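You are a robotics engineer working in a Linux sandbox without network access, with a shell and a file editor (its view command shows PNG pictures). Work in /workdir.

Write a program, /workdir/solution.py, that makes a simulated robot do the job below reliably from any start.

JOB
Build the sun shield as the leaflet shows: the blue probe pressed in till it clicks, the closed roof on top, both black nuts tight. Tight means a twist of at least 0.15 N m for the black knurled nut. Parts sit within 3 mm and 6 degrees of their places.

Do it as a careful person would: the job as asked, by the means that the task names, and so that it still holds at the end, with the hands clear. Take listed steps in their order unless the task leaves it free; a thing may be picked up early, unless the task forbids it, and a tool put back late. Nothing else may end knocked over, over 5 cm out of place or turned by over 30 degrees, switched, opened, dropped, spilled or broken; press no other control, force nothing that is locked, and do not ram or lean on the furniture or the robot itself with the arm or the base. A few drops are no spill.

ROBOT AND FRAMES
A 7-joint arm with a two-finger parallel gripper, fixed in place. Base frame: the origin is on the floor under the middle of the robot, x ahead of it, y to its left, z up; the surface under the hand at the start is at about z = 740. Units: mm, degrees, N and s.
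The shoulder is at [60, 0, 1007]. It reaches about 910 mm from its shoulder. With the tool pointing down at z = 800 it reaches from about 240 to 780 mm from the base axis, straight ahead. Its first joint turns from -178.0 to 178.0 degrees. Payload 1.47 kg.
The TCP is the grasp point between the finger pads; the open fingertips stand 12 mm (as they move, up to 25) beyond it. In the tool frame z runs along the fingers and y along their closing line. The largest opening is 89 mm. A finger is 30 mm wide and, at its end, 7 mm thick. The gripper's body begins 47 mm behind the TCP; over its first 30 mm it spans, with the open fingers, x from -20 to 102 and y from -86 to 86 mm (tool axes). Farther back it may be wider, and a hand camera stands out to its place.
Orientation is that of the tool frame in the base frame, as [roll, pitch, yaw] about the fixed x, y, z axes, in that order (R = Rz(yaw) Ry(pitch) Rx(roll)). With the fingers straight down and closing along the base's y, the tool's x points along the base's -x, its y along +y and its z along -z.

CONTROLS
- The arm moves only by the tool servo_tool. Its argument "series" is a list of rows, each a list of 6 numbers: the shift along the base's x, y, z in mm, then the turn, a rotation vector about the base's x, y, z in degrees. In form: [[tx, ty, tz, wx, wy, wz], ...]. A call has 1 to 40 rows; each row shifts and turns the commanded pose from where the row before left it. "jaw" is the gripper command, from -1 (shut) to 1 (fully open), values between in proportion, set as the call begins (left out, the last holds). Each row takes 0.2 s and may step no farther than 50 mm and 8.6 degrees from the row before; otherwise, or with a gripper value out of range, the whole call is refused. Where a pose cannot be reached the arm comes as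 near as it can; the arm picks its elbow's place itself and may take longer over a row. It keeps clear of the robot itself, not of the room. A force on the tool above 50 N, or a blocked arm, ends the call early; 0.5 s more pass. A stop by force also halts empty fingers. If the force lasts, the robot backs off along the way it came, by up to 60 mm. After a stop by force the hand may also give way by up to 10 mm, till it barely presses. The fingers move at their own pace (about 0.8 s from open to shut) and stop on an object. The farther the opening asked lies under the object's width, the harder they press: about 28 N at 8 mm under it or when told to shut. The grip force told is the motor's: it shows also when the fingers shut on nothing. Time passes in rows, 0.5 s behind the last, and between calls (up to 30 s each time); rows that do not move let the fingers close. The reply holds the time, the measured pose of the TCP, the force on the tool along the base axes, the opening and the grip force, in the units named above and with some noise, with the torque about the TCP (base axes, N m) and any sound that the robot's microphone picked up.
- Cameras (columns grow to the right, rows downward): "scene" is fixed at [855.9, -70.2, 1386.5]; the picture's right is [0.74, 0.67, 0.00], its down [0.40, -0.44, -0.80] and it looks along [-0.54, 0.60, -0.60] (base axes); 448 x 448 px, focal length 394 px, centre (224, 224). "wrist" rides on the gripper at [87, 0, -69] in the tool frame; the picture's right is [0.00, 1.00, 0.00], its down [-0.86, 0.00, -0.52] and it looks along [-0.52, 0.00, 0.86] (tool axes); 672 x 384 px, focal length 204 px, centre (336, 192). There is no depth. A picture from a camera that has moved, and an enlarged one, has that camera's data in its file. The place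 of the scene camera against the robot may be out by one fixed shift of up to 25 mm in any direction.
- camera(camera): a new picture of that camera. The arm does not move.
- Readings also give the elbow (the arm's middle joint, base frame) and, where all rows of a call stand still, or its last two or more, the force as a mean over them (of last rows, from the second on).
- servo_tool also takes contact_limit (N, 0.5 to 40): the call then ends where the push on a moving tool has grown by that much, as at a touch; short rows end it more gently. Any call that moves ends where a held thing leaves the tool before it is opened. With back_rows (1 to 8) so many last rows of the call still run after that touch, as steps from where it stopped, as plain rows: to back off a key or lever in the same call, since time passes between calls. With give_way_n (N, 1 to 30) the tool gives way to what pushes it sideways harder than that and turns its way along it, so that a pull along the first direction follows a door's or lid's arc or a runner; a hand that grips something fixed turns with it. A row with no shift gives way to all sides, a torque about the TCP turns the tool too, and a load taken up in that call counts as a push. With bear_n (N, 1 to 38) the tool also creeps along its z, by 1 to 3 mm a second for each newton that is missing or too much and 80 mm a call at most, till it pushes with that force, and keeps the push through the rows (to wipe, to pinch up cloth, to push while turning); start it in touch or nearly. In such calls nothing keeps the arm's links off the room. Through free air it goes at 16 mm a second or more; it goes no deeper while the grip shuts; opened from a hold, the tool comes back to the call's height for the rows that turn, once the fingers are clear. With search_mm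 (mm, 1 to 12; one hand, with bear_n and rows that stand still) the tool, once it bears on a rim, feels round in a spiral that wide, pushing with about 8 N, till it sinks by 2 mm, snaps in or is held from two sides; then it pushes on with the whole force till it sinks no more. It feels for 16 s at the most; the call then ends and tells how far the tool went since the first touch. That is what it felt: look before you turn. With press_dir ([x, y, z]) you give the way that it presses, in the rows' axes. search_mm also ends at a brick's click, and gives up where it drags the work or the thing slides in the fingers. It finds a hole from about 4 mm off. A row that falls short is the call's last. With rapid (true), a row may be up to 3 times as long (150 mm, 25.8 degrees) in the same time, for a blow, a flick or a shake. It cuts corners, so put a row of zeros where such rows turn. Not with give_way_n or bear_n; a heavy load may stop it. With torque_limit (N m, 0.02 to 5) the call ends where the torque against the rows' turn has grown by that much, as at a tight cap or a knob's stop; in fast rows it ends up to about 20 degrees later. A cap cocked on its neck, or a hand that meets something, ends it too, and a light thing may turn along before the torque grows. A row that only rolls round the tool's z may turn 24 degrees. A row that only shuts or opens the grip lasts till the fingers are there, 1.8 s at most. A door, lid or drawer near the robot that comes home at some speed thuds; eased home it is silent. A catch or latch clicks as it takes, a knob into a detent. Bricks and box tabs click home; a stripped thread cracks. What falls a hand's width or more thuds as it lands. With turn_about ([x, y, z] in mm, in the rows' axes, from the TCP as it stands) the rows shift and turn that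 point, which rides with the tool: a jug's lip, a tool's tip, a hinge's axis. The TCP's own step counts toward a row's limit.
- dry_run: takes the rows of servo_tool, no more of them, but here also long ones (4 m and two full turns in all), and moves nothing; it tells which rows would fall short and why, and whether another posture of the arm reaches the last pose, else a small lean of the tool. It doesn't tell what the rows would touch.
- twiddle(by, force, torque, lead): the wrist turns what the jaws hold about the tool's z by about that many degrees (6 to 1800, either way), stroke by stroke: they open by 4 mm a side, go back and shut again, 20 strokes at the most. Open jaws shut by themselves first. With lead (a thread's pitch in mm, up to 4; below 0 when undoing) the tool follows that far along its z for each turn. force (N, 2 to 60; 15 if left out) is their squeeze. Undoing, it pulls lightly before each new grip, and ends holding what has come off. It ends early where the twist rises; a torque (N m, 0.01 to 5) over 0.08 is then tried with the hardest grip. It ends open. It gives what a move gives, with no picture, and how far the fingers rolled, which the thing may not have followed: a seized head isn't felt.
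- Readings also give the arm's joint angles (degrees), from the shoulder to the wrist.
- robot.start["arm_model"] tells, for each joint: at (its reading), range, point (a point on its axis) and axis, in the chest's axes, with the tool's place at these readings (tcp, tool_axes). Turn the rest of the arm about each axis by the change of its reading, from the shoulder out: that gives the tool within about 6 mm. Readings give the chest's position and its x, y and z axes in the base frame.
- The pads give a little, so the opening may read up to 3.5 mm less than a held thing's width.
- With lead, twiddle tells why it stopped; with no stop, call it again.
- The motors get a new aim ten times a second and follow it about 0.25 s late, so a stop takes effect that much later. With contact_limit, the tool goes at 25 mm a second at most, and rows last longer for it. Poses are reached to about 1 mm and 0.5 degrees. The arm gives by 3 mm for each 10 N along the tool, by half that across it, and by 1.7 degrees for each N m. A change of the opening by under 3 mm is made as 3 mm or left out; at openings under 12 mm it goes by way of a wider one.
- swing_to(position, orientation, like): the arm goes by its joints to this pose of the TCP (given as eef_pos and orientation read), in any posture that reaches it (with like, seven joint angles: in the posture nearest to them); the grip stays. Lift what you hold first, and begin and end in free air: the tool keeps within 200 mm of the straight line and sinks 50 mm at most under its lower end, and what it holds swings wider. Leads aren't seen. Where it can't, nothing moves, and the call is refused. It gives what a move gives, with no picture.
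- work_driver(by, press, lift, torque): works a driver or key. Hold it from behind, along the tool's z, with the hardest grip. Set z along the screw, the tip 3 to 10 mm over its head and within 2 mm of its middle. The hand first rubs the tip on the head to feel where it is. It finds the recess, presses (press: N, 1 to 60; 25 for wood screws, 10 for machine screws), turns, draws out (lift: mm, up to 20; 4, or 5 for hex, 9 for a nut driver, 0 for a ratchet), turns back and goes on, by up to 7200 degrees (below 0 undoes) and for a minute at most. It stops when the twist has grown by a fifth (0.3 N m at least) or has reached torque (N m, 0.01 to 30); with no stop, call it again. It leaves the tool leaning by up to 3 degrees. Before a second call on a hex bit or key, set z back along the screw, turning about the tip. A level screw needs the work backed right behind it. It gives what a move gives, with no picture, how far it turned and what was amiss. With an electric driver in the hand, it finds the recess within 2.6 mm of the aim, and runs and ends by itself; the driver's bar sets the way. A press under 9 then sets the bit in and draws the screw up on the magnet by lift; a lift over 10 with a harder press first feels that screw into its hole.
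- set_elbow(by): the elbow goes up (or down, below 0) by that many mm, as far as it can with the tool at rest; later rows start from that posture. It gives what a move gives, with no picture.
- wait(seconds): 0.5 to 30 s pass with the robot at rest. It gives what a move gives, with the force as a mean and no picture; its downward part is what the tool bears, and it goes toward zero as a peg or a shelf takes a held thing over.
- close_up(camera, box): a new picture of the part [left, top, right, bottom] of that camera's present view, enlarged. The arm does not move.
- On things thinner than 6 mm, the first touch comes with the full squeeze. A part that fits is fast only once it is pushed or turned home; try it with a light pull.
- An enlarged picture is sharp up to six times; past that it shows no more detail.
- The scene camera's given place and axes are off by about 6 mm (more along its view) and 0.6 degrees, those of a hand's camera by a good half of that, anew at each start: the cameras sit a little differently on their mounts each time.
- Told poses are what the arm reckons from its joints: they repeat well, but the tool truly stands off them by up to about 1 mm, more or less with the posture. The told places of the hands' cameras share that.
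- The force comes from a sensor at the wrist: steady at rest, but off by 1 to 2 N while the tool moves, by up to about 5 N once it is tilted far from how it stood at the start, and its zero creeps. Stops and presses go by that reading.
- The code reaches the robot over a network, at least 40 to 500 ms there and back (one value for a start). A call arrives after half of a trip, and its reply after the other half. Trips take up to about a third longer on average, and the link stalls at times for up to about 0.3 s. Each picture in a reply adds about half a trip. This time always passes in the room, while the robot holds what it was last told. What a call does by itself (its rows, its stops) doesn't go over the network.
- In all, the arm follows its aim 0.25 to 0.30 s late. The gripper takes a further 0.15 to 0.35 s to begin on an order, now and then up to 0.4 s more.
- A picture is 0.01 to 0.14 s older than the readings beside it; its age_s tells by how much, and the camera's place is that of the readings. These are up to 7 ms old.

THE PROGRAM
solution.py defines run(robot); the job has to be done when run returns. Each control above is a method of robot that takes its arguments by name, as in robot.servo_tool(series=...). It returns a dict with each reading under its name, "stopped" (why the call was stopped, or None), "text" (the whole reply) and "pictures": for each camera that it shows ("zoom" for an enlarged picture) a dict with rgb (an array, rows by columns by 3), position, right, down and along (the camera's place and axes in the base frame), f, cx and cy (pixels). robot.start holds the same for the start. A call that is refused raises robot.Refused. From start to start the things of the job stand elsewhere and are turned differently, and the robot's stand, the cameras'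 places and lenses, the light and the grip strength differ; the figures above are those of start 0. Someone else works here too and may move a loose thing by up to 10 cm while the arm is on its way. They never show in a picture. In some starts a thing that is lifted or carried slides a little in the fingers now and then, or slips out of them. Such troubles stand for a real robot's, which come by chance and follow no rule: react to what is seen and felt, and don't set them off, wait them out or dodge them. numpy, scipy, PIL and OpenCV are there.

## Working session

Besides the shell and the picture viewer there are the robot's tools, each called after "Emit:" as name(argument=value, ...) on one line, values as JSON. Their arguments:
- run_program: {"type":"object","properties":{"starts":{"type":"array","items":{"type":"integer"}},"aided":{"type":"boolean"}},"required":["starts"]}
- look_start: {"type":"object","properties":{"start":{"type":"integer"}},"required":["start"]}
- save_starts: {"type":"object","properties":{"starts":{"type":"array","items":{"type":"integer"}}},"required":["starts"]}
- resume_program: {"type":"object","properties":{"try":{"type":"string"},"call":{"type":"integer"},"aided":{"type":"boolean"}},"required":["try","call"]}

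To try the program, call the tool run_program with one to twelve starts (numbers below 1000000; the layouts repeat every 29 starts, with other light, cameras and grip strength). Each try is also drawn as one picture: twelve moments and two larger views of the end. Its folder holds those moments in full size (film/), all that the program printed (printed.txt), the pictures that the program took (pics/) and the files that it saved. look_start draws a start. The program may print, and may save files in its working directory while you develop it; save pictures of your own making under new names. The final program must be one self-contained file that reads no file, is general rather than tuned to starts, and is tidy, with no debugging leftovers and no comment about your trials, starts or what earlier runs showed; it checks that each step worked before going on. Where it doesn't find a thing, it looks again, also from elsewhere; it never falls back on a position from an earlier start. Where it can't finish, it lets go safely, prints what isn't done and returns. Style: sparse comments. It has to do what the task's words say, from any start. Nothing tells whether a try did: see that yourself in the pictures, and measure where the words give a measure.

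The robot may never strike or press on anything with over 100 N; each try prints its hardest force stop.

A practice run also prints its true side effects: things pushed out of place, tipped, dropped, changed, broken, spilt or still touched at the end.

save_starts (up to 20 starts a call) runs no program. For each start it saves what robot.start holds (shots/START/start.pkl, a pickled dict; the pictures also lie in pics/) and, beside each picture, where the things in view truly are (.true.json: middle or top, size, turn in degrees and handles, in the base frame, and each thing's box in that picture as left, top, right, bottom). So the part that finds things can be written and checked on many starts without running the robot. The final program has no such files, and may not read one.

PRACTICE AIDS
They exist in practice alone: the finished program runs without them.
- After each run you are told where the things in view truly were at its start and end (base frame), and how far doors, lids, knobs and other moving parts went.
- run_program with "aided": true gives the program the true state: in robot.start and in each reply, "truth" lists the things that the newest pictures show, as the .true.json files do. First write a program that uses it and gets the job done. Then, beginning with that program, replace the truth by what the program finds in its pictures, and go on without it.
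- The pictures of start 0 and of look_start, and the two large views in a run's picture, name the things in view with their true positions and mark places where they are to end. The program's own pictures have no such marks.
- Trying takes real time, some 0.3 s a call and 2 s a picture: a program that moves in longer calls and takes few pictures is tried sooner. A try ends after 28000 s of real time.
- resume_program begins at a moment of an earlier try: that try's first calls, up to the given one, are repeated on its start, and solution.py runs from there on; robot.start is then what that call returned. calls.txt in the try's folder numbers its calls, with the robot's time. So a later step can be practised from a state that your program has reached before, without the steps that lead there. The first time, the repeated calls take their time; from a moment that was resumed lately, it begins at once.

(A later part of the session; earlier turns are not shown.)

Emit:
run_program(starts=[261,262,263,264,265,266,267,268], aided=true)

```text
start 261: the program ran to its end; ended at 717 s after 416 calls; force stops 0; side effects: none; picture: runs/042_start261/film.png
truly, at the start (base frame, mm): white louvre ring middle [195.0, 510.0, 749.0], turned 85.0 degrees; white louvre ring middle [402.0, 599.0, 749.0], turned 79.0 degrees; white louvre ring middle [517.0, 552.0, 749.0], turned -158.0 degrees; white shield roof middle [622.0, 389.0, 749.0], turned -67.0 degrees; blue air probe middle [417.0, 307.0, 747.0], turned 98.0 degrees; black knurled nut middle [255.0, 412.0, 747.0], turned -58.0 degrees; black knurled nut middle [504.0, 341.0, 747.0], turned 129.0 degrees
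truly, at the end (base frame, mm): white louvre ring middle [303.0, 396.0, 749.0], turned 100.0 degrees; white louvre ring middle [455.0, 423.0, 813.0], turned 135.0 degrees; white louvre ring middle [454.0, 423.0, 795.0], turned -45.0 degrees; white shield roof middle [622.0, 389.0, 749.0], turned -67.0 degrees; blue air probe middle [454.0, 423.0, 811.0], turned 74.0 degrees; black knurled nut middle [251.0, 412.0, 747.0], turned -54.0 degrees; black knurled nut middle [504.0, 341.0, 747.0], turned 129.0 degrees; shield stand middle [454.0, 423.0, 805.0], turned -45.0 degrees; wooden probe holder middle [468.0, 260.0, 747.0], turned -45.0 degrees
DROP probe [-88. -50.  78.] -> ([-95, -70, 7], 90)
DROP probe [-50. -87. 101.] -> ([-49, -86, 22], 0)
DROP first ring [-83. -49. 158.] -> ([-94, -59, 8], 0)
DROP second ring [-62. 107. 121.] -> ([-63, 106, 8], 0)
DROP third ring [-51. -29. 158.] -> ([-88, -126, 8], 180)
Stopped, as no usable ring was found. Not done: the third ring, the roof, the first nut, the second nut.

start 262: the program ran to its end; ended at 705 s after 450 calls; force stops 0; side effects: none; picture: runs/042_start262/film.png
truly, at the start (base frame, mm): white louvre ring middle [211.0, 359.0, 749.0], turned -71.0 degrees; white louvre ring middle [292.0, 587.0, 749.0], turned -5.0 degrees; white louvre ring middle [453.0, 534.0, 749.0], turned -106.0 degrees; white shield roof middle [480.0, 380.0, 749.0], turned -175.0 degrees; blue air probe middle [386.0, 338.0, 747.0], turned 167.0 degrees; black knurled nut middle [380.0, 238.0, 747.0], turned 150.0 degrees; black knurled nut middle [440.0, 295.0, 747.0], turned -71.0 degrees; shield stand middle [313.0, 423.0, 805.0], turned -45.0 degrees; wooden probe holder middle [327.0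, 260.0, 747.0], turned -45.0 degrees
truly, at the end (base frame, mm): white louvre ring middle [159.0, 622.0, 749.0], turned -38.0 degrees; white louvre ring middle [203.0, 503.0, 749.0], turned -4.0 degrees; white louvre ring middle [453.0, 534.0, 749.0], turned -106.0 degrees; white shield roof middle [480.0, 379.0, 749.0], turned -175.0 degrees; blue air probe middle [320.0, 400.0, 797.0], turned 3.0 degrees; black knurled nut middle [380.0, 238.0, 747.0], turned 150.0 degrees; black knurled nut middle [440.0, 295.0, 747.0], turned -71.0 degrees; shield stand middle [313.0, 423.0, 805.0], turned -45.0 degrees; scrap tray middle [223.0, 753.0, 754.0], turned -45.0 degrees; wooden probe holder middle [327.0, 260.0, 747.0], turned -45.0 degrees; green cell middle [106.0, 846.0, 790.0], turned -45.0 degrees; black clamp knob middle [106.0, 870.0, 849.0], turned -45.0 degrees; orange battery cover middle [106.0, 870.0, 829.0], turned -45.0 degrees; green cell middle [130.0, 870.0, 790.0], turned -45.0 degrees; burnt cell middle [82.0, 870.0, 790.0], turned -45.0 degrees; field battery base middle [106.0, 870.0, 797.0], turned -45.0 degrees
DROP probe [ 33. -56. 109.] -> ([132, -163, 7], 90)
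DROP probe [ -1.   0. 112.] -> ([23, -9, 56], 105)
FAILED the probe no usable probe was found
DROP first ring [-107.  -62.   60.] -> ([-100, -64, 8], 0)
Trouble with the first ring: the ring has moved.
Trouble with the first ring: the ring does not go down.
Trouble with the first ring: the ring does not go down.
Trouble with the first ring: the ring does not go down.
Trouble with the first ring: the ring does not go down.
Trouble with the first ring: the ring does not go down.
Trouble with the first ring: the ring does not go down.
Stopped, as too many attempts failed. Not done: the first ring, the second ring, the third ring, the roof, the first nut, the second nut.

start 263: the program ran to its end; ended at 240 s after 192 calls; force stops 0; side effects: none; picture: runs/042_start263/film.png
truly, at the start (base frame, mm): white louvre ring middle [140.0, 420.0, 749.0], turned 149.0 degrees; white louvre ring middle [180.0, 601.0, 749.0], turned 70.0 degrees; white louvre ring middle [450.0, 487.0, 749.0], turned 133.0 degrees; white shield roof middle [214.0, 306.0, 749.0], turned 105.0 degrees; blue air probe middle [458.0, 304.0, 747.0], turned 105.0 degrees; black knurled nut middle [224.0, 503.0, 747.0], turned -131.0 degrees; black knurled nut middle [397.0, 223.0, 747.0], turned -155.0 degrees; wooden probe holder middle [327.0, 260.0, 747.0], turned -45.0 degrees
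truly, at the end (base frame, mm): white louvre ring middle [140.0, 420.0, 749.0], turned 149.0 degrees; white louvre ring middle [180.0, 601.0, 749.0], turned 70.0 degrees; white louvre ring middle [450.0, 487.0, 749.0], turned 133.0 degrees; white shield roof middle [214.0, 306.0, 749.0], turned 105.0 degrees; blue air probe middle [286.0, 328.0, 763.0], turned 89.0 degrees; black knurled nut middle [224.0, 503.0, 747.0], turned -131.0 degrees; black knurled nut middle [397.0, 223.0, 747.0], turned -155.0 degrees; wooden probe holder middle [327.0, 260.0, 747.0], turned -45.0 degrees; shield stand middle [313.0, 423.0, 805.0], turned -45.0 degrees
Trouble with the probe: it slipped out of the fingers.
Trouble with the probe: the probe has moved.
DROP probe [ 67. -37. 156.] -> ([68, -73, 7], 90)
Trouble with the probe: the hand cannot rise.
Trouble with the probe: the hand cannot rise.
Trouble with the probe: the hand cannot rise.
Trouble with the probe: the hand cannot rise.
Trouble with the probe: the hand cannot rise.
FAILED the probe too many attempts failed
Trouble with the first ring: the hand cannot rise.
Trouble with the first ring: the hand cannot rise.
Trouble with the first ring: the hand cannot rise.
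Trouble with the first ring: the hand cannot rise.
Trouble with the first ring: the hand cannot rise.
Trouble with the first ring: the hand cannot rise.
Trouble with the first ring: the hand cannot rise.
Trouble with the first ring: the hand cannot rise.
Stopped, as too many attempts failed. Not done: the first ring, the second ring, the third ring, the roof, the first nut, the second nut.

start 264: the program ran to its end; ended at 1067 s after 690 calls; force stops 0; side effects: none; picture: runs/042_start264/film.png
truly, at the start (base frame, mm): white louvre ring middle [265.0, 482.0, 749.0], turned -65.0 degrees; white louvre ring middle [357.0, 550.0, 749.0], turned -41.0 degrees; white louvre ring middle [453.0, 593.0, 749.0], turned 117.0 degrees; white shield roof middle [634.0, 423.0, 749.0], turned -164.0 degrees; blue air probe middle [428.0, 283.0, 747.0], turned 40.0 degrees; black knurled nut middle [387.0, 356.0, 747.0], turned -77.0 degrees; black knurled nut middle [586.0, 538.0, 747.0], turned 85.0 degrees; wooden probe holder middle [468.0, 260.0, 747.0], turned -45.0 degrees
truly, at the end (base frame, mm): white louvre ring middle [455.0, 423.0, 831.0], turned -45.0 degrees; white louvre ring middle [454.0, 423.0, 795.0], turned -45.0 degrees; white louvre ring middle [454.0, 423.0, 813.0], turned 135.0 degrees; white shield roof middle [454.0, 423.0, 849.0], turned 135.0 degrees; black knurled nut middle [475.0, 402.0, 869.0], turned 80.0 degrees; black knurled nut middle [433.0, 434.0, 866.0], turned -3.0 degrees
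DROP probe [  0.  22. 144.] -> ([-16, 127, 7], 90)
DROP probe [ 49. -86.  75.] -> ([49, -86, 22], 0)
DROP first ring [  0.  -1. 154.] -> ([0, -1, 54], 0)
DROP second ring [-122.    1.  128.] -> ([-122, 1, 8], 0)
DROP third ring [-123.   -1.  125.] -> ([-127, 23, 8], 0)
DROP roof [-107.   63.  127.] -> ([-105, 63, 8], 0)
Trouble with the first nut: it slipped out of the fingers.
DROP first nut [-100.   57.  103.] -> ([-80, 90, 11], 90)
DROP first nut [  1.  88. 137.] -> ([1, 87, 6], 0)
ON 0
Trouble with the second nut: it slipped out of the fingers.
DROP second nut [-29.  -1. 153.] -> ([-23, -8, 125], 90)
FAILED the second nut no usable nut was found
The sun shield is built.

start 265: the program ran to its end; ended at 928 s after 569 calls; force stops 0; side effects: none; picture: runs/042_start265/film.png
truly, at the start (base frame, mm): white louvre ring middle [154.0, 549.0, 749.0], turned 116.0 degrees; white louvre ring middle [282.0, 622.0, 749.0], turned 169.0 degrees; white louvre ring middle [312.0, 385.0, 749.0], turned -136.0 degrees; white shield roof middle [502.0, 590.0, 749.0], turned -134.0 degrees; blue air probe middle [238.0, 509.0, 747.0], turned -120.0 degrees; black knurled nut middle [349.0, 305.0, 747.0], turned 117.0 degrees; black knurled nut middle [475.0, 422.0, 747.0], turned 11.0 degrees; wooden probe holder middle [397.0, 331.0, 747.0], turned -45.0 degrees; shield stand middle [383.0, 494.0, 805.0], turned -45.0 degrees
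truly, at the end (base frame, mm): white louvre ring middle [168.0, 599.0, 749.0], turned 112.0 degrees; white louvre ring middle [359.0, 526.0, 798.0], turned -44.0 degrees; white louvre ring middle [383.0, 493.0, 795.0], turned -45.0 degrees; white shield roof middle [502.0, 590.0, 749.0], turned -134.0 degrees; blue air probe middle [359.0, 456.0, 765.0], turned 38.0 degrees; black knurled nut middle [349.0, 305.0, 747.0], turned 117.0 degrees; black knurled nut middle [475.0, 422.0, 747.0], turned 11.0 degrees; shield stand middle [383.0, 494.0, 805.0], turned -45.0 degrees; scrap tray middle [293.0, 824.0, 754.0], turned -45.0 degrees; green cell middle [177.0, 916.0, 790.0], turned -45.0 degrees; field battery base middle [177.0, 940.0, 797.0], turned -45.0 degrees; wooden probe holder middle [397.0, 331.0, 747.0], turned -45.0 degrees
DROP probe [-24. -42. 107.] -> ([-22, -40, 40], 0)
Trouble with the probe: the probe lies out of reach.
Trouble with the probe: the probe lies out of reach.
Trouble with the probe: the probe lies out of reach.
Trouble with the probe: the probe lies out of reach.
Trouble with the probe: the probe lies out of reach.
Trouble with the probe: the probe lies out of reach.
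Trouble with the probe: the probe lies out of reach.
FAILED the probe too many attempts failed
DROP first ring [-75. -43. 157.] -> ([-101, -57, 8], 0)
DROP second ring [-26. -15. 159.] -> ([-40, 7, 56], 38)
Trouble with the second ring: the ring has moved.
Trouble with the second ring: the ring does not go down.
Trouble with the second ring: the ring does not go down.
Trouble with the second ring: the ring does not go down.
Trouble with the second ring: the ring does not go down.
Trouble with the second ring: the ring does not go down.
Trouble with the second ring: the ring does not go down.
Stopped, as too many attempts failed. Not done: the second ring, the third ring, the roof, the first nut, the second nut.

start 266: the program ran to its end; ended at 864 s after 611 calls; force stops 0; side effects: sh nut on the floor; picture: runs/042_start266/film.png
truly, at the start (base frame, mm): white louvre ring middle [207.0, 510.0, 749.0], turned -42.0 degrees; white louvre ring middle [315.0, 550.0, 749.0], turned 57.0 degrees; white louvre ring middle [307.0, 330.0, 749.0], turned -44.0 degrees; white shield roof middle [479.0, 520.0, 749.0], turned 38.0 degrees; blue air probe middle [547.0, 332.0, 747.0], turned -21.0 degrees; black knurled nut middle [269.0, 433.0, 747.0], turned -58.0 degrees; black knurled nut middle [524.0, 290.0, 747.0], turned 140.0 degrees; wooden probe holder middle [433.0, 225.0, 747.0], turned -45.0 degrees
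truly, at the end (base frame, mm): white louvre ring middle [418.0, 388.0, 831.0], turned -45.0 degrees; white louvre ring middle [418.0, 388.0, 813.0], turned 135.0 degrees; white louvre ring middle [418.0, 388.0, 795.0], turned -45.0 degrees; white shield roof middle [418.0, 388.0, 849.0], turned 135.0 degrees; black knurled nut middle [440.0, 366.0, 869.0], turned 26.0 degrees; black clamp knob middle [212.0, 834.0, 849.0], turned -45.0 degrees; orange battery cover middle [212.0, 834.0, 829.0], turned -45.0 degrees; green cell middle [212.0, 810.0, 790.0], turned -45.0 degrees; burnt cell middle [188.0, 834.0, 790.0], turned -45.0 degrees
DROP probe [ 28. -16. 161.] -> ([-7, -72, 12], 113)
DROP probe [ 50. -88.  65.] -> ([51, -86, 22], 0)
DROP first ring [ -38. -123.   57.] ->
DROP second ring [-107.   63.  147.] -> ([-102, 62, 8], 0)
DROP third ring [  0.  -1. 155.] -> ([0, 0, 90], 0)
DROP roof [  0.  -1. 150.] -> ([1, 1, 108], 0)
DROP first nut [  1.  88. 130.] -> ([2, 90, 6], 0)
DROP first nut [ 36.  30. 160.] -> ([-92, 112, 6], 180)
ON 0
DROP second nut [-138.  -75.  100.] ->
DROP second nut [-32.  -2. 158.] -> ([-1419, -787, -729], 90)
FAILED the second nut no usable nut was found
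The sun shield is built.

start 267: the program ran to its end; ended at 1039 s after 681 calls; force stops 0; side effects: none; picture: runs/042_start267/film.png
truly, at the start (base frame, mm): white louvre ring middle [395.0, 248.0, 749.0], turned 111.0 degrees; white louvre ring middle [578.0, 457.0, 749.0], turned 139.0 degrees; white louvre ring middle [380.0, 446.0, 749.0], turned -94.0 degrees; white shield roof middle [691.0, 314.0, 749.0], turned 10.0 degrees; blue air probe middle [509.0, 73.0, 747.0], turned -1.0 degrees; black knurled nut middle [342.0, 356.0, 747.0], turned -28.0 degrees; black knurled nut middle [556.0, 222.0, 747.0], turned -61.0 degrees; shield stand middle [489.0, 317.0, 805.0], turned -45.0 degrees; wooden probe holder middle [503.0, 154.0, 747.0], turned -45.0 degrees
truly, at the end (base frame, mm): white louvre ring middle [489.0, 317.0, 795.0], turned -45.0 degrees; white louvre ring middle [490.0, 317.0, 813.0], turned -45.0 degrees; white louvre ring middle [489.0, 316.0, 831.0], turned -45.0 degrees; white shield roof middle [490.0, 317.0, 849.0], turned 135.0 degrees; black knurled nut middle [468.0, 338.0, 869.0], turned -38.0 degrees; black knurled nut middle [510.0, 296.0, 869.0], turned 34.0 degrees; shield stand middle [489.0, 317.0, 805.0], turned -45.0 degrees; wooden probe holder middle [503.0, 154.0, 747.0], turned -45.0 degrees; shield leaflet middle [736.0, 573.0, 873.0], turned -44.0 degrees; scrap tray middle [400.0, 647.0, 754.0], turned -45.0 degrees
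DROP probe [ 71. -41. 156.] -> ([56, 230, 7], 90)
DROP probe [ -1.  99. 113.] -> ([4, 87, 7], 90)
Trouble with the probe: the probe has moved.
DROP first ring [ -0.  -1. 153.] -> ([1, -1, 54], 0)
DROP second ring [-108.   62.  127.] -> ([-106, 61, 8], 0)
Trouble with the third ring: it slipped out of the fingers.
DROP third ring [-153.   -0.   72.] -> ([-151, -1, 8], 0)
DROP roof [  0. 125.  96.] -> ([3, 106, 8], 0)
DROP first nut [ 30.  -2. 147.] -> ([31, 0, 128], 0)
ON 0
DROP second nut [-55. -20. 158.] -> ([-239, -127, 6], 180)
DROP second nut [-146.    1.   64.] -> ([-145, 1, 6], 0)
ON 0
The sun shield is built.

start 268: the program ran to its end; ended at 927 s after 571 calls; force stops 0; side effects: none; picture: runs/042_start268/film.png
truly, at the start (base frame, mm): white louvre ring middle [489.0, 508.0, 749.0], turned 155.0 degrees; white louvre ring middle [192.0, 425.0, 749.0], turned 26.0 degrees; white louvre ring middle [274.0, 515.0, 749.0], turned -50.0 degrees; white shield roof middle [501.0, 363.0, 749.0], turned -40.0 degrees; blue air probe middle [608.0, 403.0, 747.0], turned 8.0 degrees; black knurled nut middle [347.0, 620.0, 747.0], turned 53.0 degrees; black knurled nut middle [524.0, 430.0, 747.0], turned 40.0 degrees; shield stand middle [383.0, 423.0, 805.0], turned -45.0 degrees; wooden probe holder middle [397.0, 260.0, 747.0], turned -45.0 degrees
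truly, at the end (base frame, mm): white louvre ring middle [384.0, 422.0, 795.0], turned -46.0 degrees; white louvre ring middle [383.0, 422.0, 831.0], turned 135.0 degrees; white louvre ring middle [383.0, 422.0, 813.0], turned -45.0 degrees; white shield roof middle [383.0, 423.0, 849.0], turned -45.0 degrees; black knurled nut middle [362.0, 444.0, 869.0], turned 49.0 degrees; black knurled nut middle [404.0, 402.0, 869.0], turned 52.0 degrees; shield stand middle [383.0, 423.0, 805.0], turned -45.0 degrees; wooden probe holder middle [397.0, 260.0, 747.0], turned -45.0 degrees; scrap tray middle [293.0, 753.0, 754.0], turned -45.0 degrees; shield leaflet middle [648.0, 701.0, 873.0], turned -42.0 degrees
DROP probe [-40. -67. 108.] -> ([-59, -60, 7], 90)
DROP probe [-51. -87.  79.] -> ([-51, -84, 22], 0)
Trouble with the first ring: it slipped out of the fingers.
DROP first ring [  5.  67. 158.] -> ([-4, 72, 17], 18)
DROP second ring [ -3.  -1. 158.] -> ([0, -1, 72], 0)
DROP third ring [-124.   -0.   81.] -> ([-123, 3, 8], 0)
Trouble with the roof: it slipped out of the fingers.
DROP roof [124.  42. 133.] -> ([189, 50, 8], 0)
Trouble with the first nut: the nut has moved.
DROP first nut [ 30.  -0. 151.] -> ([29, 0, 128], 0)
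ON 0
DROP second nut [-30.  -1. 152.] -> ([-30, 0, 128], 0)
ON 0
The sun shield is built.
```

```bash
cd /workdir; ls; wc -l src/*; cat mk.sh; tail -60 runs/042_start263/trace.txt | cut -c1-260
```

```text
arm.py
dev.py
devlib.py
e1.py
e2.py
e3.py
ed.py
exp.py
exp_drag.py
exp_drop.py
exp_drop2.py
exp_drop3.py
exp_enter.py
exp_flip.py
exp_flip2.py
exp_press.py
exp_rec.py
exp_stand.py
exp_swing.py
exp_tq.py
g.py
ident.py
kin.py
lib0.py
lib1.py
mk.sh
mont.py
o.py
ov.py
part_hist.py
pics
runs
shots
show.py
solution.py
src
src_020
src_021
src_027
src_032
src_034
src_038
src_041
stand_hist.py
start0
t_cmp.py
t_cover.py
t_cover2.py
t_cover3.py
t_h.py
t_hand.py
t_held.py
t_heldstat.py
t_ident.py
t_ik.py
t_meas.py
t_nuts.py
t_nuts2.py
t_prof.py
t_reach.py
t_reg.py
t_rel.py
t_route.py
t_side.py
t_spot.py
t_stand.py
t_stand2.py
t_stand3.py
t_sw.py
t_why.py
vis.py
x.pkl
  111 src/10_head.py
  176 src/20_view.py
  230 src/30_fit.py
  204 src/40_arm.py
   84 src/45_grip.py
  243 src/50_bench.py
  273 src/60_hand.py
  278 src/70_job.py
 1599 total
cat src/[1-8]*.py dev.py ${1:-exp.py} > solution.py; python3 -c "compile(open('solution.py').read(),'s','exec')"
137 180.7 servo feel<feel2<travel {'contact_limit': 6} [376.1, 314.2, 816.0] [-179.9, 27.8, -88.1] F [-0.4, 0.4, -0.9] [0.03, -0.05, -0.04] w 23.6 0.0 [ 38   5   3 143  59  24  76] 
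138    pic 55 close<locate<pick
180.7 locate probe [375.56 325.46 748.01] [-0.41 -0.1   0.  ] [ 0.03 -1.    0.  ] 0.8045977011494253
139 182.8 servo feel<feel2<pick {'contact_limit': 5} [375.7, 314.4, 790.7] [-179.8, 27.8, -88.1] F [-0.2, 0.4, -1.1] [0.02, -0.02, -0.02] w 23.6 0.1 [ 37  10   5 142  66  22  69] 
140    pic 56 close<locate<pick
182.8 locate probe [375.55 325.75 748.01] [-0.01  0.29  0.  ] [ 0.03 -1.    0.  ] 0.6590909090909091
141 184.5 servo feel<feel2<pick {'contact_limit': 5} [375.4, 314.5, 770.4] [-179.9, 27.8, -88.1] F [-0.4, 0.4, -0.8] [0.01, -0.05, -0.04] w 23.6 0.1 [ 37  14   6 141  72  21  63] 
142    pic 57 close<locate<pick
184.5 locate probe [375.65 325.66 748.01] [0.09 0.2  0.  ] [ 0.03 -1.    0.  ] 0.6428571428571429
143 185.7 servo hold_still<jaws<pick {'jaw': -1.0} [375.4, 314.6, 770.5] [-179.8, 27.8, -88.1] F [-0.52, 0.36, -0.9] [0.04, -0.07, -0.05] w 14.4 24.7 [ 37  14   6 141  72  21  63] 
144 187.1 servo go<go2<move  [375.9, 313.7, 798.2] [-179.9, 27.8, -88.1] F [-0.4, 0.5, -1.7] [0.05, -0.04, -0.03] w 14.4 24.9 [ 37   8   4 142  64  23  71] 
187.1 route 2 [113.76 -24.31  36.2 ] [ 50.  -86.6  48. ] [  0.   0. 109.] 1892.1912098835269
145 191.1 servo feel<feel2<<genexpr> {'contact_limit': 8} [373.5, 295.7, 798.8] [-179.8, -16.9, -22.0] F [-0.3, 0.9, -0.2] [-0.12, -0.05, -0.04] w 14.4 24.7 [ 55   8  -8 141 -32  29  97] 
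146 195.8 servo feel<feel2<<genexpr> {'contact_limit': 8} [370.9, 278.5, 799.4] [179.9, -62.1, 45.1] F [-0.6, -0.1, -1.8] [0.17, -0.19, -0.05] w 14.4 24.8 [ 73  49 -33 162  -7 -89  24] 
147 200.7 servo feel<feel2<<genexpr> {'contact_limit': 8} [269.3, 310.9, 798.1] [179.8, -61.9, 45.2] F [-0.6, -0.4, -1.6] [0.17, -0.17, -0.02] w 14.4 24.8 [ 90  46 -17 169  22 -86  26] 
148 201.7 servo go<<lambda><maybe  [270.0, 311.4, 836.4] [179.8, -61.9, 45.2] F [-0.5, 0.0, -1.3] [0.13, -0.14, -0.07] w 14.4 24.6 [ 91  32 -19 174  22 -80  20] 
149 202.8 servo hold_still<jaws<maybe {'jaw': -0.45} [269.5, 311.5, 835.8] [179.8, -61.9, 45.2] F [-0.53, 0.06, -1.46] [0.1, -0.15, -0.08] w 24.3 0.0 [ 91  32 -19 174  22 -80  20] 
150 204.4 servo hold_still<maybe<go2  [269.5, 311.5, 835.8] [179.8, -61.9, 45.2] F [-0.47, 0.05, -1.34] [0.13, -0.14, -0.05] w 24.3 0.0 [ 91  32 -19 174  22 -80  20] 
151 205.9 servo go<go2<rise  [270.4, 311.9, 905.9] [179.8, -61.9, 45.2] F [-0.5, -0.4, -1.4] [0.18, -0.16, -0.03] w 24.3 0.0 [ 96   2 -20 179  31 -62   1] ["out of reach, approached as far as the arm can: row 4 (row 4: the arm would meet the robot's body; shor
152 206.7 servo go<go2<rise  [270.5, 312.0, 905.9] [179.8, -61.9, 45.2] F [-0.56, -0.3, -1.57] [0.17, -0.18, -0.05] w 24.3 0.1 [ 96   2 -20 179  31 -62   1] 
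153 207.6 servo go<go2<rise  [270.5, 312.0, 905.9] [179.8, -61.9, 45.2] F [-0.55, -0.26, -1.54] [0.15, -0.16, -0.05] w 24.3 0.1 [ 96   2 -20 179  31 -62   1] 
154 208.4 servo go<go2<rise  [270.5, 312.0, 905.9] [179.8, -61.9, 45.2] F [-0.58, -0.27, -1.52] [0.15, -0.16, -0.06] w 24.3 0.1 [ 96   2 -20 179  31 -62   1] 
155 209.3 servo go<go2<rise  [270.5, 312.0, 905.9] [179.8, -61.9, 45.2] F [-0.55, -0.27, -1.5] [0.16, -0.15, -0.04] w 24.3 0.1 [ 96   2 -20 179  31 -62   1] 
156 210.1 servo go<go2<rise  [270.5, 312.0, 905.9] [179.8, -61.9, 45.2] F [-0.58, -0.26, -1.55] [0.17, -0.18, -0.07] w 24.3 0.1 [ 96   2 -20 179  31 -62   1] 
157 210.9 servo go<go2<rise  [270.5, 312.0, 905.9] [179.8, -61.9, 45.2] F [-0.56, -0.26, -1.57] [0.19, -0.19, -0.04] w 24.3 0.0 [ 96   2 -20 179  31 -62   1] 
158 211.8 servo go<go2<rise  [270.5, 312.0, 905.9] [179.8, -61.9, 45.2] F [-0.55, -0.27, -1.54] [0.15, -0.16, -0.05] w 24.3 0.0 [ 96   2 -20 179  31 -62   1] 
159 212.6 servo go<go2<rise  [270.5, 312.0, 905.9] [179.8, -61.9, 45.2] F [-0.6, -0.25, -1.54] [0.17, -0.19, -0.06] w 24.3 0.1 [ 96   2 -20 179  31 -62   1] 
160 213.5 servo go<go2<rise  [270.5, 312.0, 905.9] [179.8, -61.9, 45.2] F [-0.57, -0.28, -1.57] [0.17, -0.18, -0.06] w 24.3 0.1 [ 96   2 -20 179  31 -62   1] 
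161 214.3 servo go<go2<rise  [270.5, 312.0, 905.9] [179.8, -61.9, 45.2] F [-0.58, -0.24, -1.54] [0.17, -0.16, -0.03] w 24.3 0.1 [ 96   2 -20 179  31 -62   1] 
162 215.1 servo go<go2<rise  [270.5, 312.0, 905.9] [179.8, -61.9, 45.2] F [-0.55, -0.26, -1.52] [0.17, -0.18, -0.06] w 24.3 0.1 [ 96   2 -20 179  31 -62   1] 
163 216.0 servo go<go2<rise  [270.5, 312.0, 905.9] [179.8, -61.9, 45.2] F [-0.54, -0.27, -1.51] [0.2, -0.18, -0.04] w 24.3 0.0 [ 96   2 -20 179  31 -62   1] 
164 216.8 servo go<go2<rise  [270.5, 312.0, 905.9] [179.8, -61.9, 45.2] F [-0.52, -0.32, -1.55] [0.17, -0.17, -0.05] w 24.3 0.1 [ 96   2 -20 179  31 -62   1] 
165 217.7 servo go<go2<rise  [270.5, 312.0, 905.9] [179.8, -61.9, 45.2] F [-0.54, -0.34, -1.53] [0.17, -0.17, -0.05] w 24.3 0.0 [ 96   2 -20 179  31 -62   1] 
166 218.5 servo go<go2<rise  [270.5, 312.0, 905.9] [179.8, -61.9, 45.2] F [-0.49, -0.33, -1.57] [0.23, -0.19, -0.01] w 24.3 0.0 [ 96   2 -20 179  31 -62   1] 
167 219.3 servo go<go2<rise  [270.5, 312.0, 905.9] [179.8, -61.9, 45.2] F [-0.48, -0.35, -1.56] [0.19, -0.18, -0.03] w 24.3 0.1 [ 96   2 -20 179  31 -62   1] 
168 220.2 servo go<go2<rise  [270.5, 312.0, 905.9] [179.8, -61.9, 45.2] F [-0.45, -0.38, -1.54] [0.17, -0.17, -0.05] w 24.3 0.1 [ 96   2 -20 179  31 -62   1] 
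169 221.0 servo go<go2<rise  [270.5, 312.0, 905.9] [179.8, -61.9, 45.2] F [-0.45, -0.36, -1.55] [0.21, -0.18, -0.02] w 24.3 0.0 [ 96   2 -20 179  31 -62   1] 
170 221.8 servo go<go2<rise  [270.5, 312.0, 905.9] [179.8, -61.9, 45.2] F [-0.44, -0.37, -1.54] [0.2, -0.18, -0.01] w 24.3 0.1 [ 96   2 -20 179  31 -62   1] 
171 222.7 servo go<go2<rise  [270.5, 312.0, 905.9] [179.8, -61.9, 45.2] F [-0.47, -0.35, -1.54] [0.18, -0.18, -0.03] w 24.3 0.1 [ 96   2 -20 179  31 -62   1] 
172 223.5 servo go<go2<rise  [270.5, 312.0, 905.9] [179.8, -61.9, 45.2] F [-0.43, -0.37, -1.51] [0.2, -0.19, -0.02] w 24.3 0.0 [ 96   2 -20 179  31 -62   1] 
173 224.4 servo go<go2<rise  [270.5, 312.0, 905.9] [179.8, -61.9, 45.2] F [-0.43, -0.35, -1.53] [0.21, -0.15, 0.02] w 24.3 0.1 [ 96   2 -20 179  31 -62   1] 
174 225.2 servo go<go2<rise  [270.5, 312.0, 905.9] [179.8, -61.9, 45.2] F [-0.41, -0.34, -1.58] [0.19, -0.17, -0.04] w 24.3 0.2 [ 96   2 -20 179  31 -62   1] 
175 226.0 servo go<go2<rise  [270.5, 312.0, 905.9] [179.8, -61.9, 45.2] F [-0.41, -0.35, -1.56] [0.19, -0.18, -0.01] w 24.3 0.0 [ 96   2 -20 179  31 -62   1] 
176 226.9 servo go<go2<rise  [270.5, 312.0, 905.9] [179.8, -61.9, 45.2] F [-0.39, -0.34, -1.55] [0.18, -0.16, -0.02] w 24.3 0.1 [ 96   2 -20 179  31 -62   1] 
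177 227.7 servo go<go2<rise  [270.5, 312.0, 905.9] [179.8, -61.9, 45.2] F [-0.4, -0.34, -1.51] [0.16, -0.17, -0.05] w 24.3 0.1 [ 96   2 -20 179  31 -62   1] 
178 228.6 servo go<go2<rise  [270.5, 312.0, 905.9] [179.8, -61.9, 45.2] F [-0.39, -0.34, -1.53] [0.16, -0.18, -0.06] w 24.3 0.0 [ 96   2 -20 179  31 -62   1] 
179 229.4 servo go<go2<rise  [270.5, 312.0, 905.9] [179.8, -61.9, 45.2] F [-0.4, -0.29, -1.53] [0.2, -0.19, -0.01] w 24.3 0.1 [ 96   2 -20 179  31 -62   1] 
180 230.2 servo go<go2<rise  [270.5, 312.0, 905.9] [179.8, -61.9, 45.2] F [-0.37, -0.29, -1.54] [0.18, -0.17, -0.04] w 24.3 0.0 [ 96   2 -20 179  31 -62   1] 
181 231.1 servo go<go2<rise  [270.5, 312.0, 905.9] [179.8, -61.9, 45.2] F [-0.36, -0.29, -1.58] [0.2, -0.19, -0.03] w 24.3 0.1 [ 96   2 -20 179  31 -62   1] 
182 231.9 servo go<go2<rise  [270.5, 312.0, 905.9] [179.8, -61.9, 45.2] F [-0.35, -0.29, -1.59] [0.21, -0.2, -0.02] w 24.3 0.0 [ 96   2 -20 179  31 -62   1] 
183 232.7 servo go<go2<rise  [270.5, 312.0, 905.9] [179.8, -61.9, 45.2] F [-0.34, -0.32, -1.59] [0.17, -0.15, -0.02] w 24.3 0.1 [ 96   2 -20 179  31 -62   1] 
184 233.6 servo go<go2<rise  [270.5, 312.0, 905.9] [179.8, -61.9, 45.2] F [-0.36, -0.3, -1.57] [0.18, -0.19, -0.05] w 24.3 0.0 [ 96   2 -20 179  31 -62   1] 
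185 234.4 servo go<go2<rise  [270.5, 312.0, 905.9] [179.8, -61.9, 45.2] F [-0.35, -0.25, -1.59] [0.17, -0.16, -0.02] w 24.3 0.0 [ 96   2 -20 179  31 -62   1] 
186 235.3 servo go<go2<rise  [270.5, 312.0, 905.9] [179.8, -61.9, 45.2] F [-0.36, -0.29, -1.58] [0.15, -0.17, -0.03] w 24.3 0.1 [ 96   2 -20 179  31 -62   1] 
187 236.1 servo go<go2<rise  [270.5, 312.0, 905.9] [179.8, -61.9, 45.2] F [-0.39, -0.27, -1.61] [0.18, -0.16, 0.0] w 24.3 0.1 [ 96   2 -20 179  31 -62   1] 
188 236.9 servo go<go2<rise  [270.5, 312.0, 905.9] [179.8, -61.9, 45.2] F [-0.37, -0.27, -1.6] [0.17, -0.17, -0.03] w 24.3 0.1 [ 96   2 -20 179  31 -62   1] 
189 237.8 servo go<go2<rise  [270.5, 312.0, 905.9] [179.8, -61.9, 45.2] F [-0.42, -0.27, -1.6] [0.17, -0.15, -0.03] w 24.3 0.1 [ 96   2 -20 179  31 -62   1] 
190 238.6 servo go<go2<rise  [270.5, 312.0, 905.9] [179.8, -61.9, 45.2] F [-0.43, -0.27, -1.63] [0.23, -0.21, -0.02] w 24.3 0.0 [ 96   2 -20 179  31 -62   1] 
191 239.4 servo go<go2<rise  [270.5, 312.0, 905.9] [179.8, -61.9, 45.2] F [-0.41, -0.27, -1.62] [0.17, -0.18, -0.05] w 24.3 0.0 [ 96   2 -20 179  31 -62   1] 
192 240.3 servo go<go2<rise  [270.5, 312.0, 905.9] [179.8, -61.9, 45.2] F [-0.44, -0.27, -1.61] [0.15, -0.17, -0.06] w 24.3 0.1 [ 96   2 -20 179  31 -62   1] 
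```

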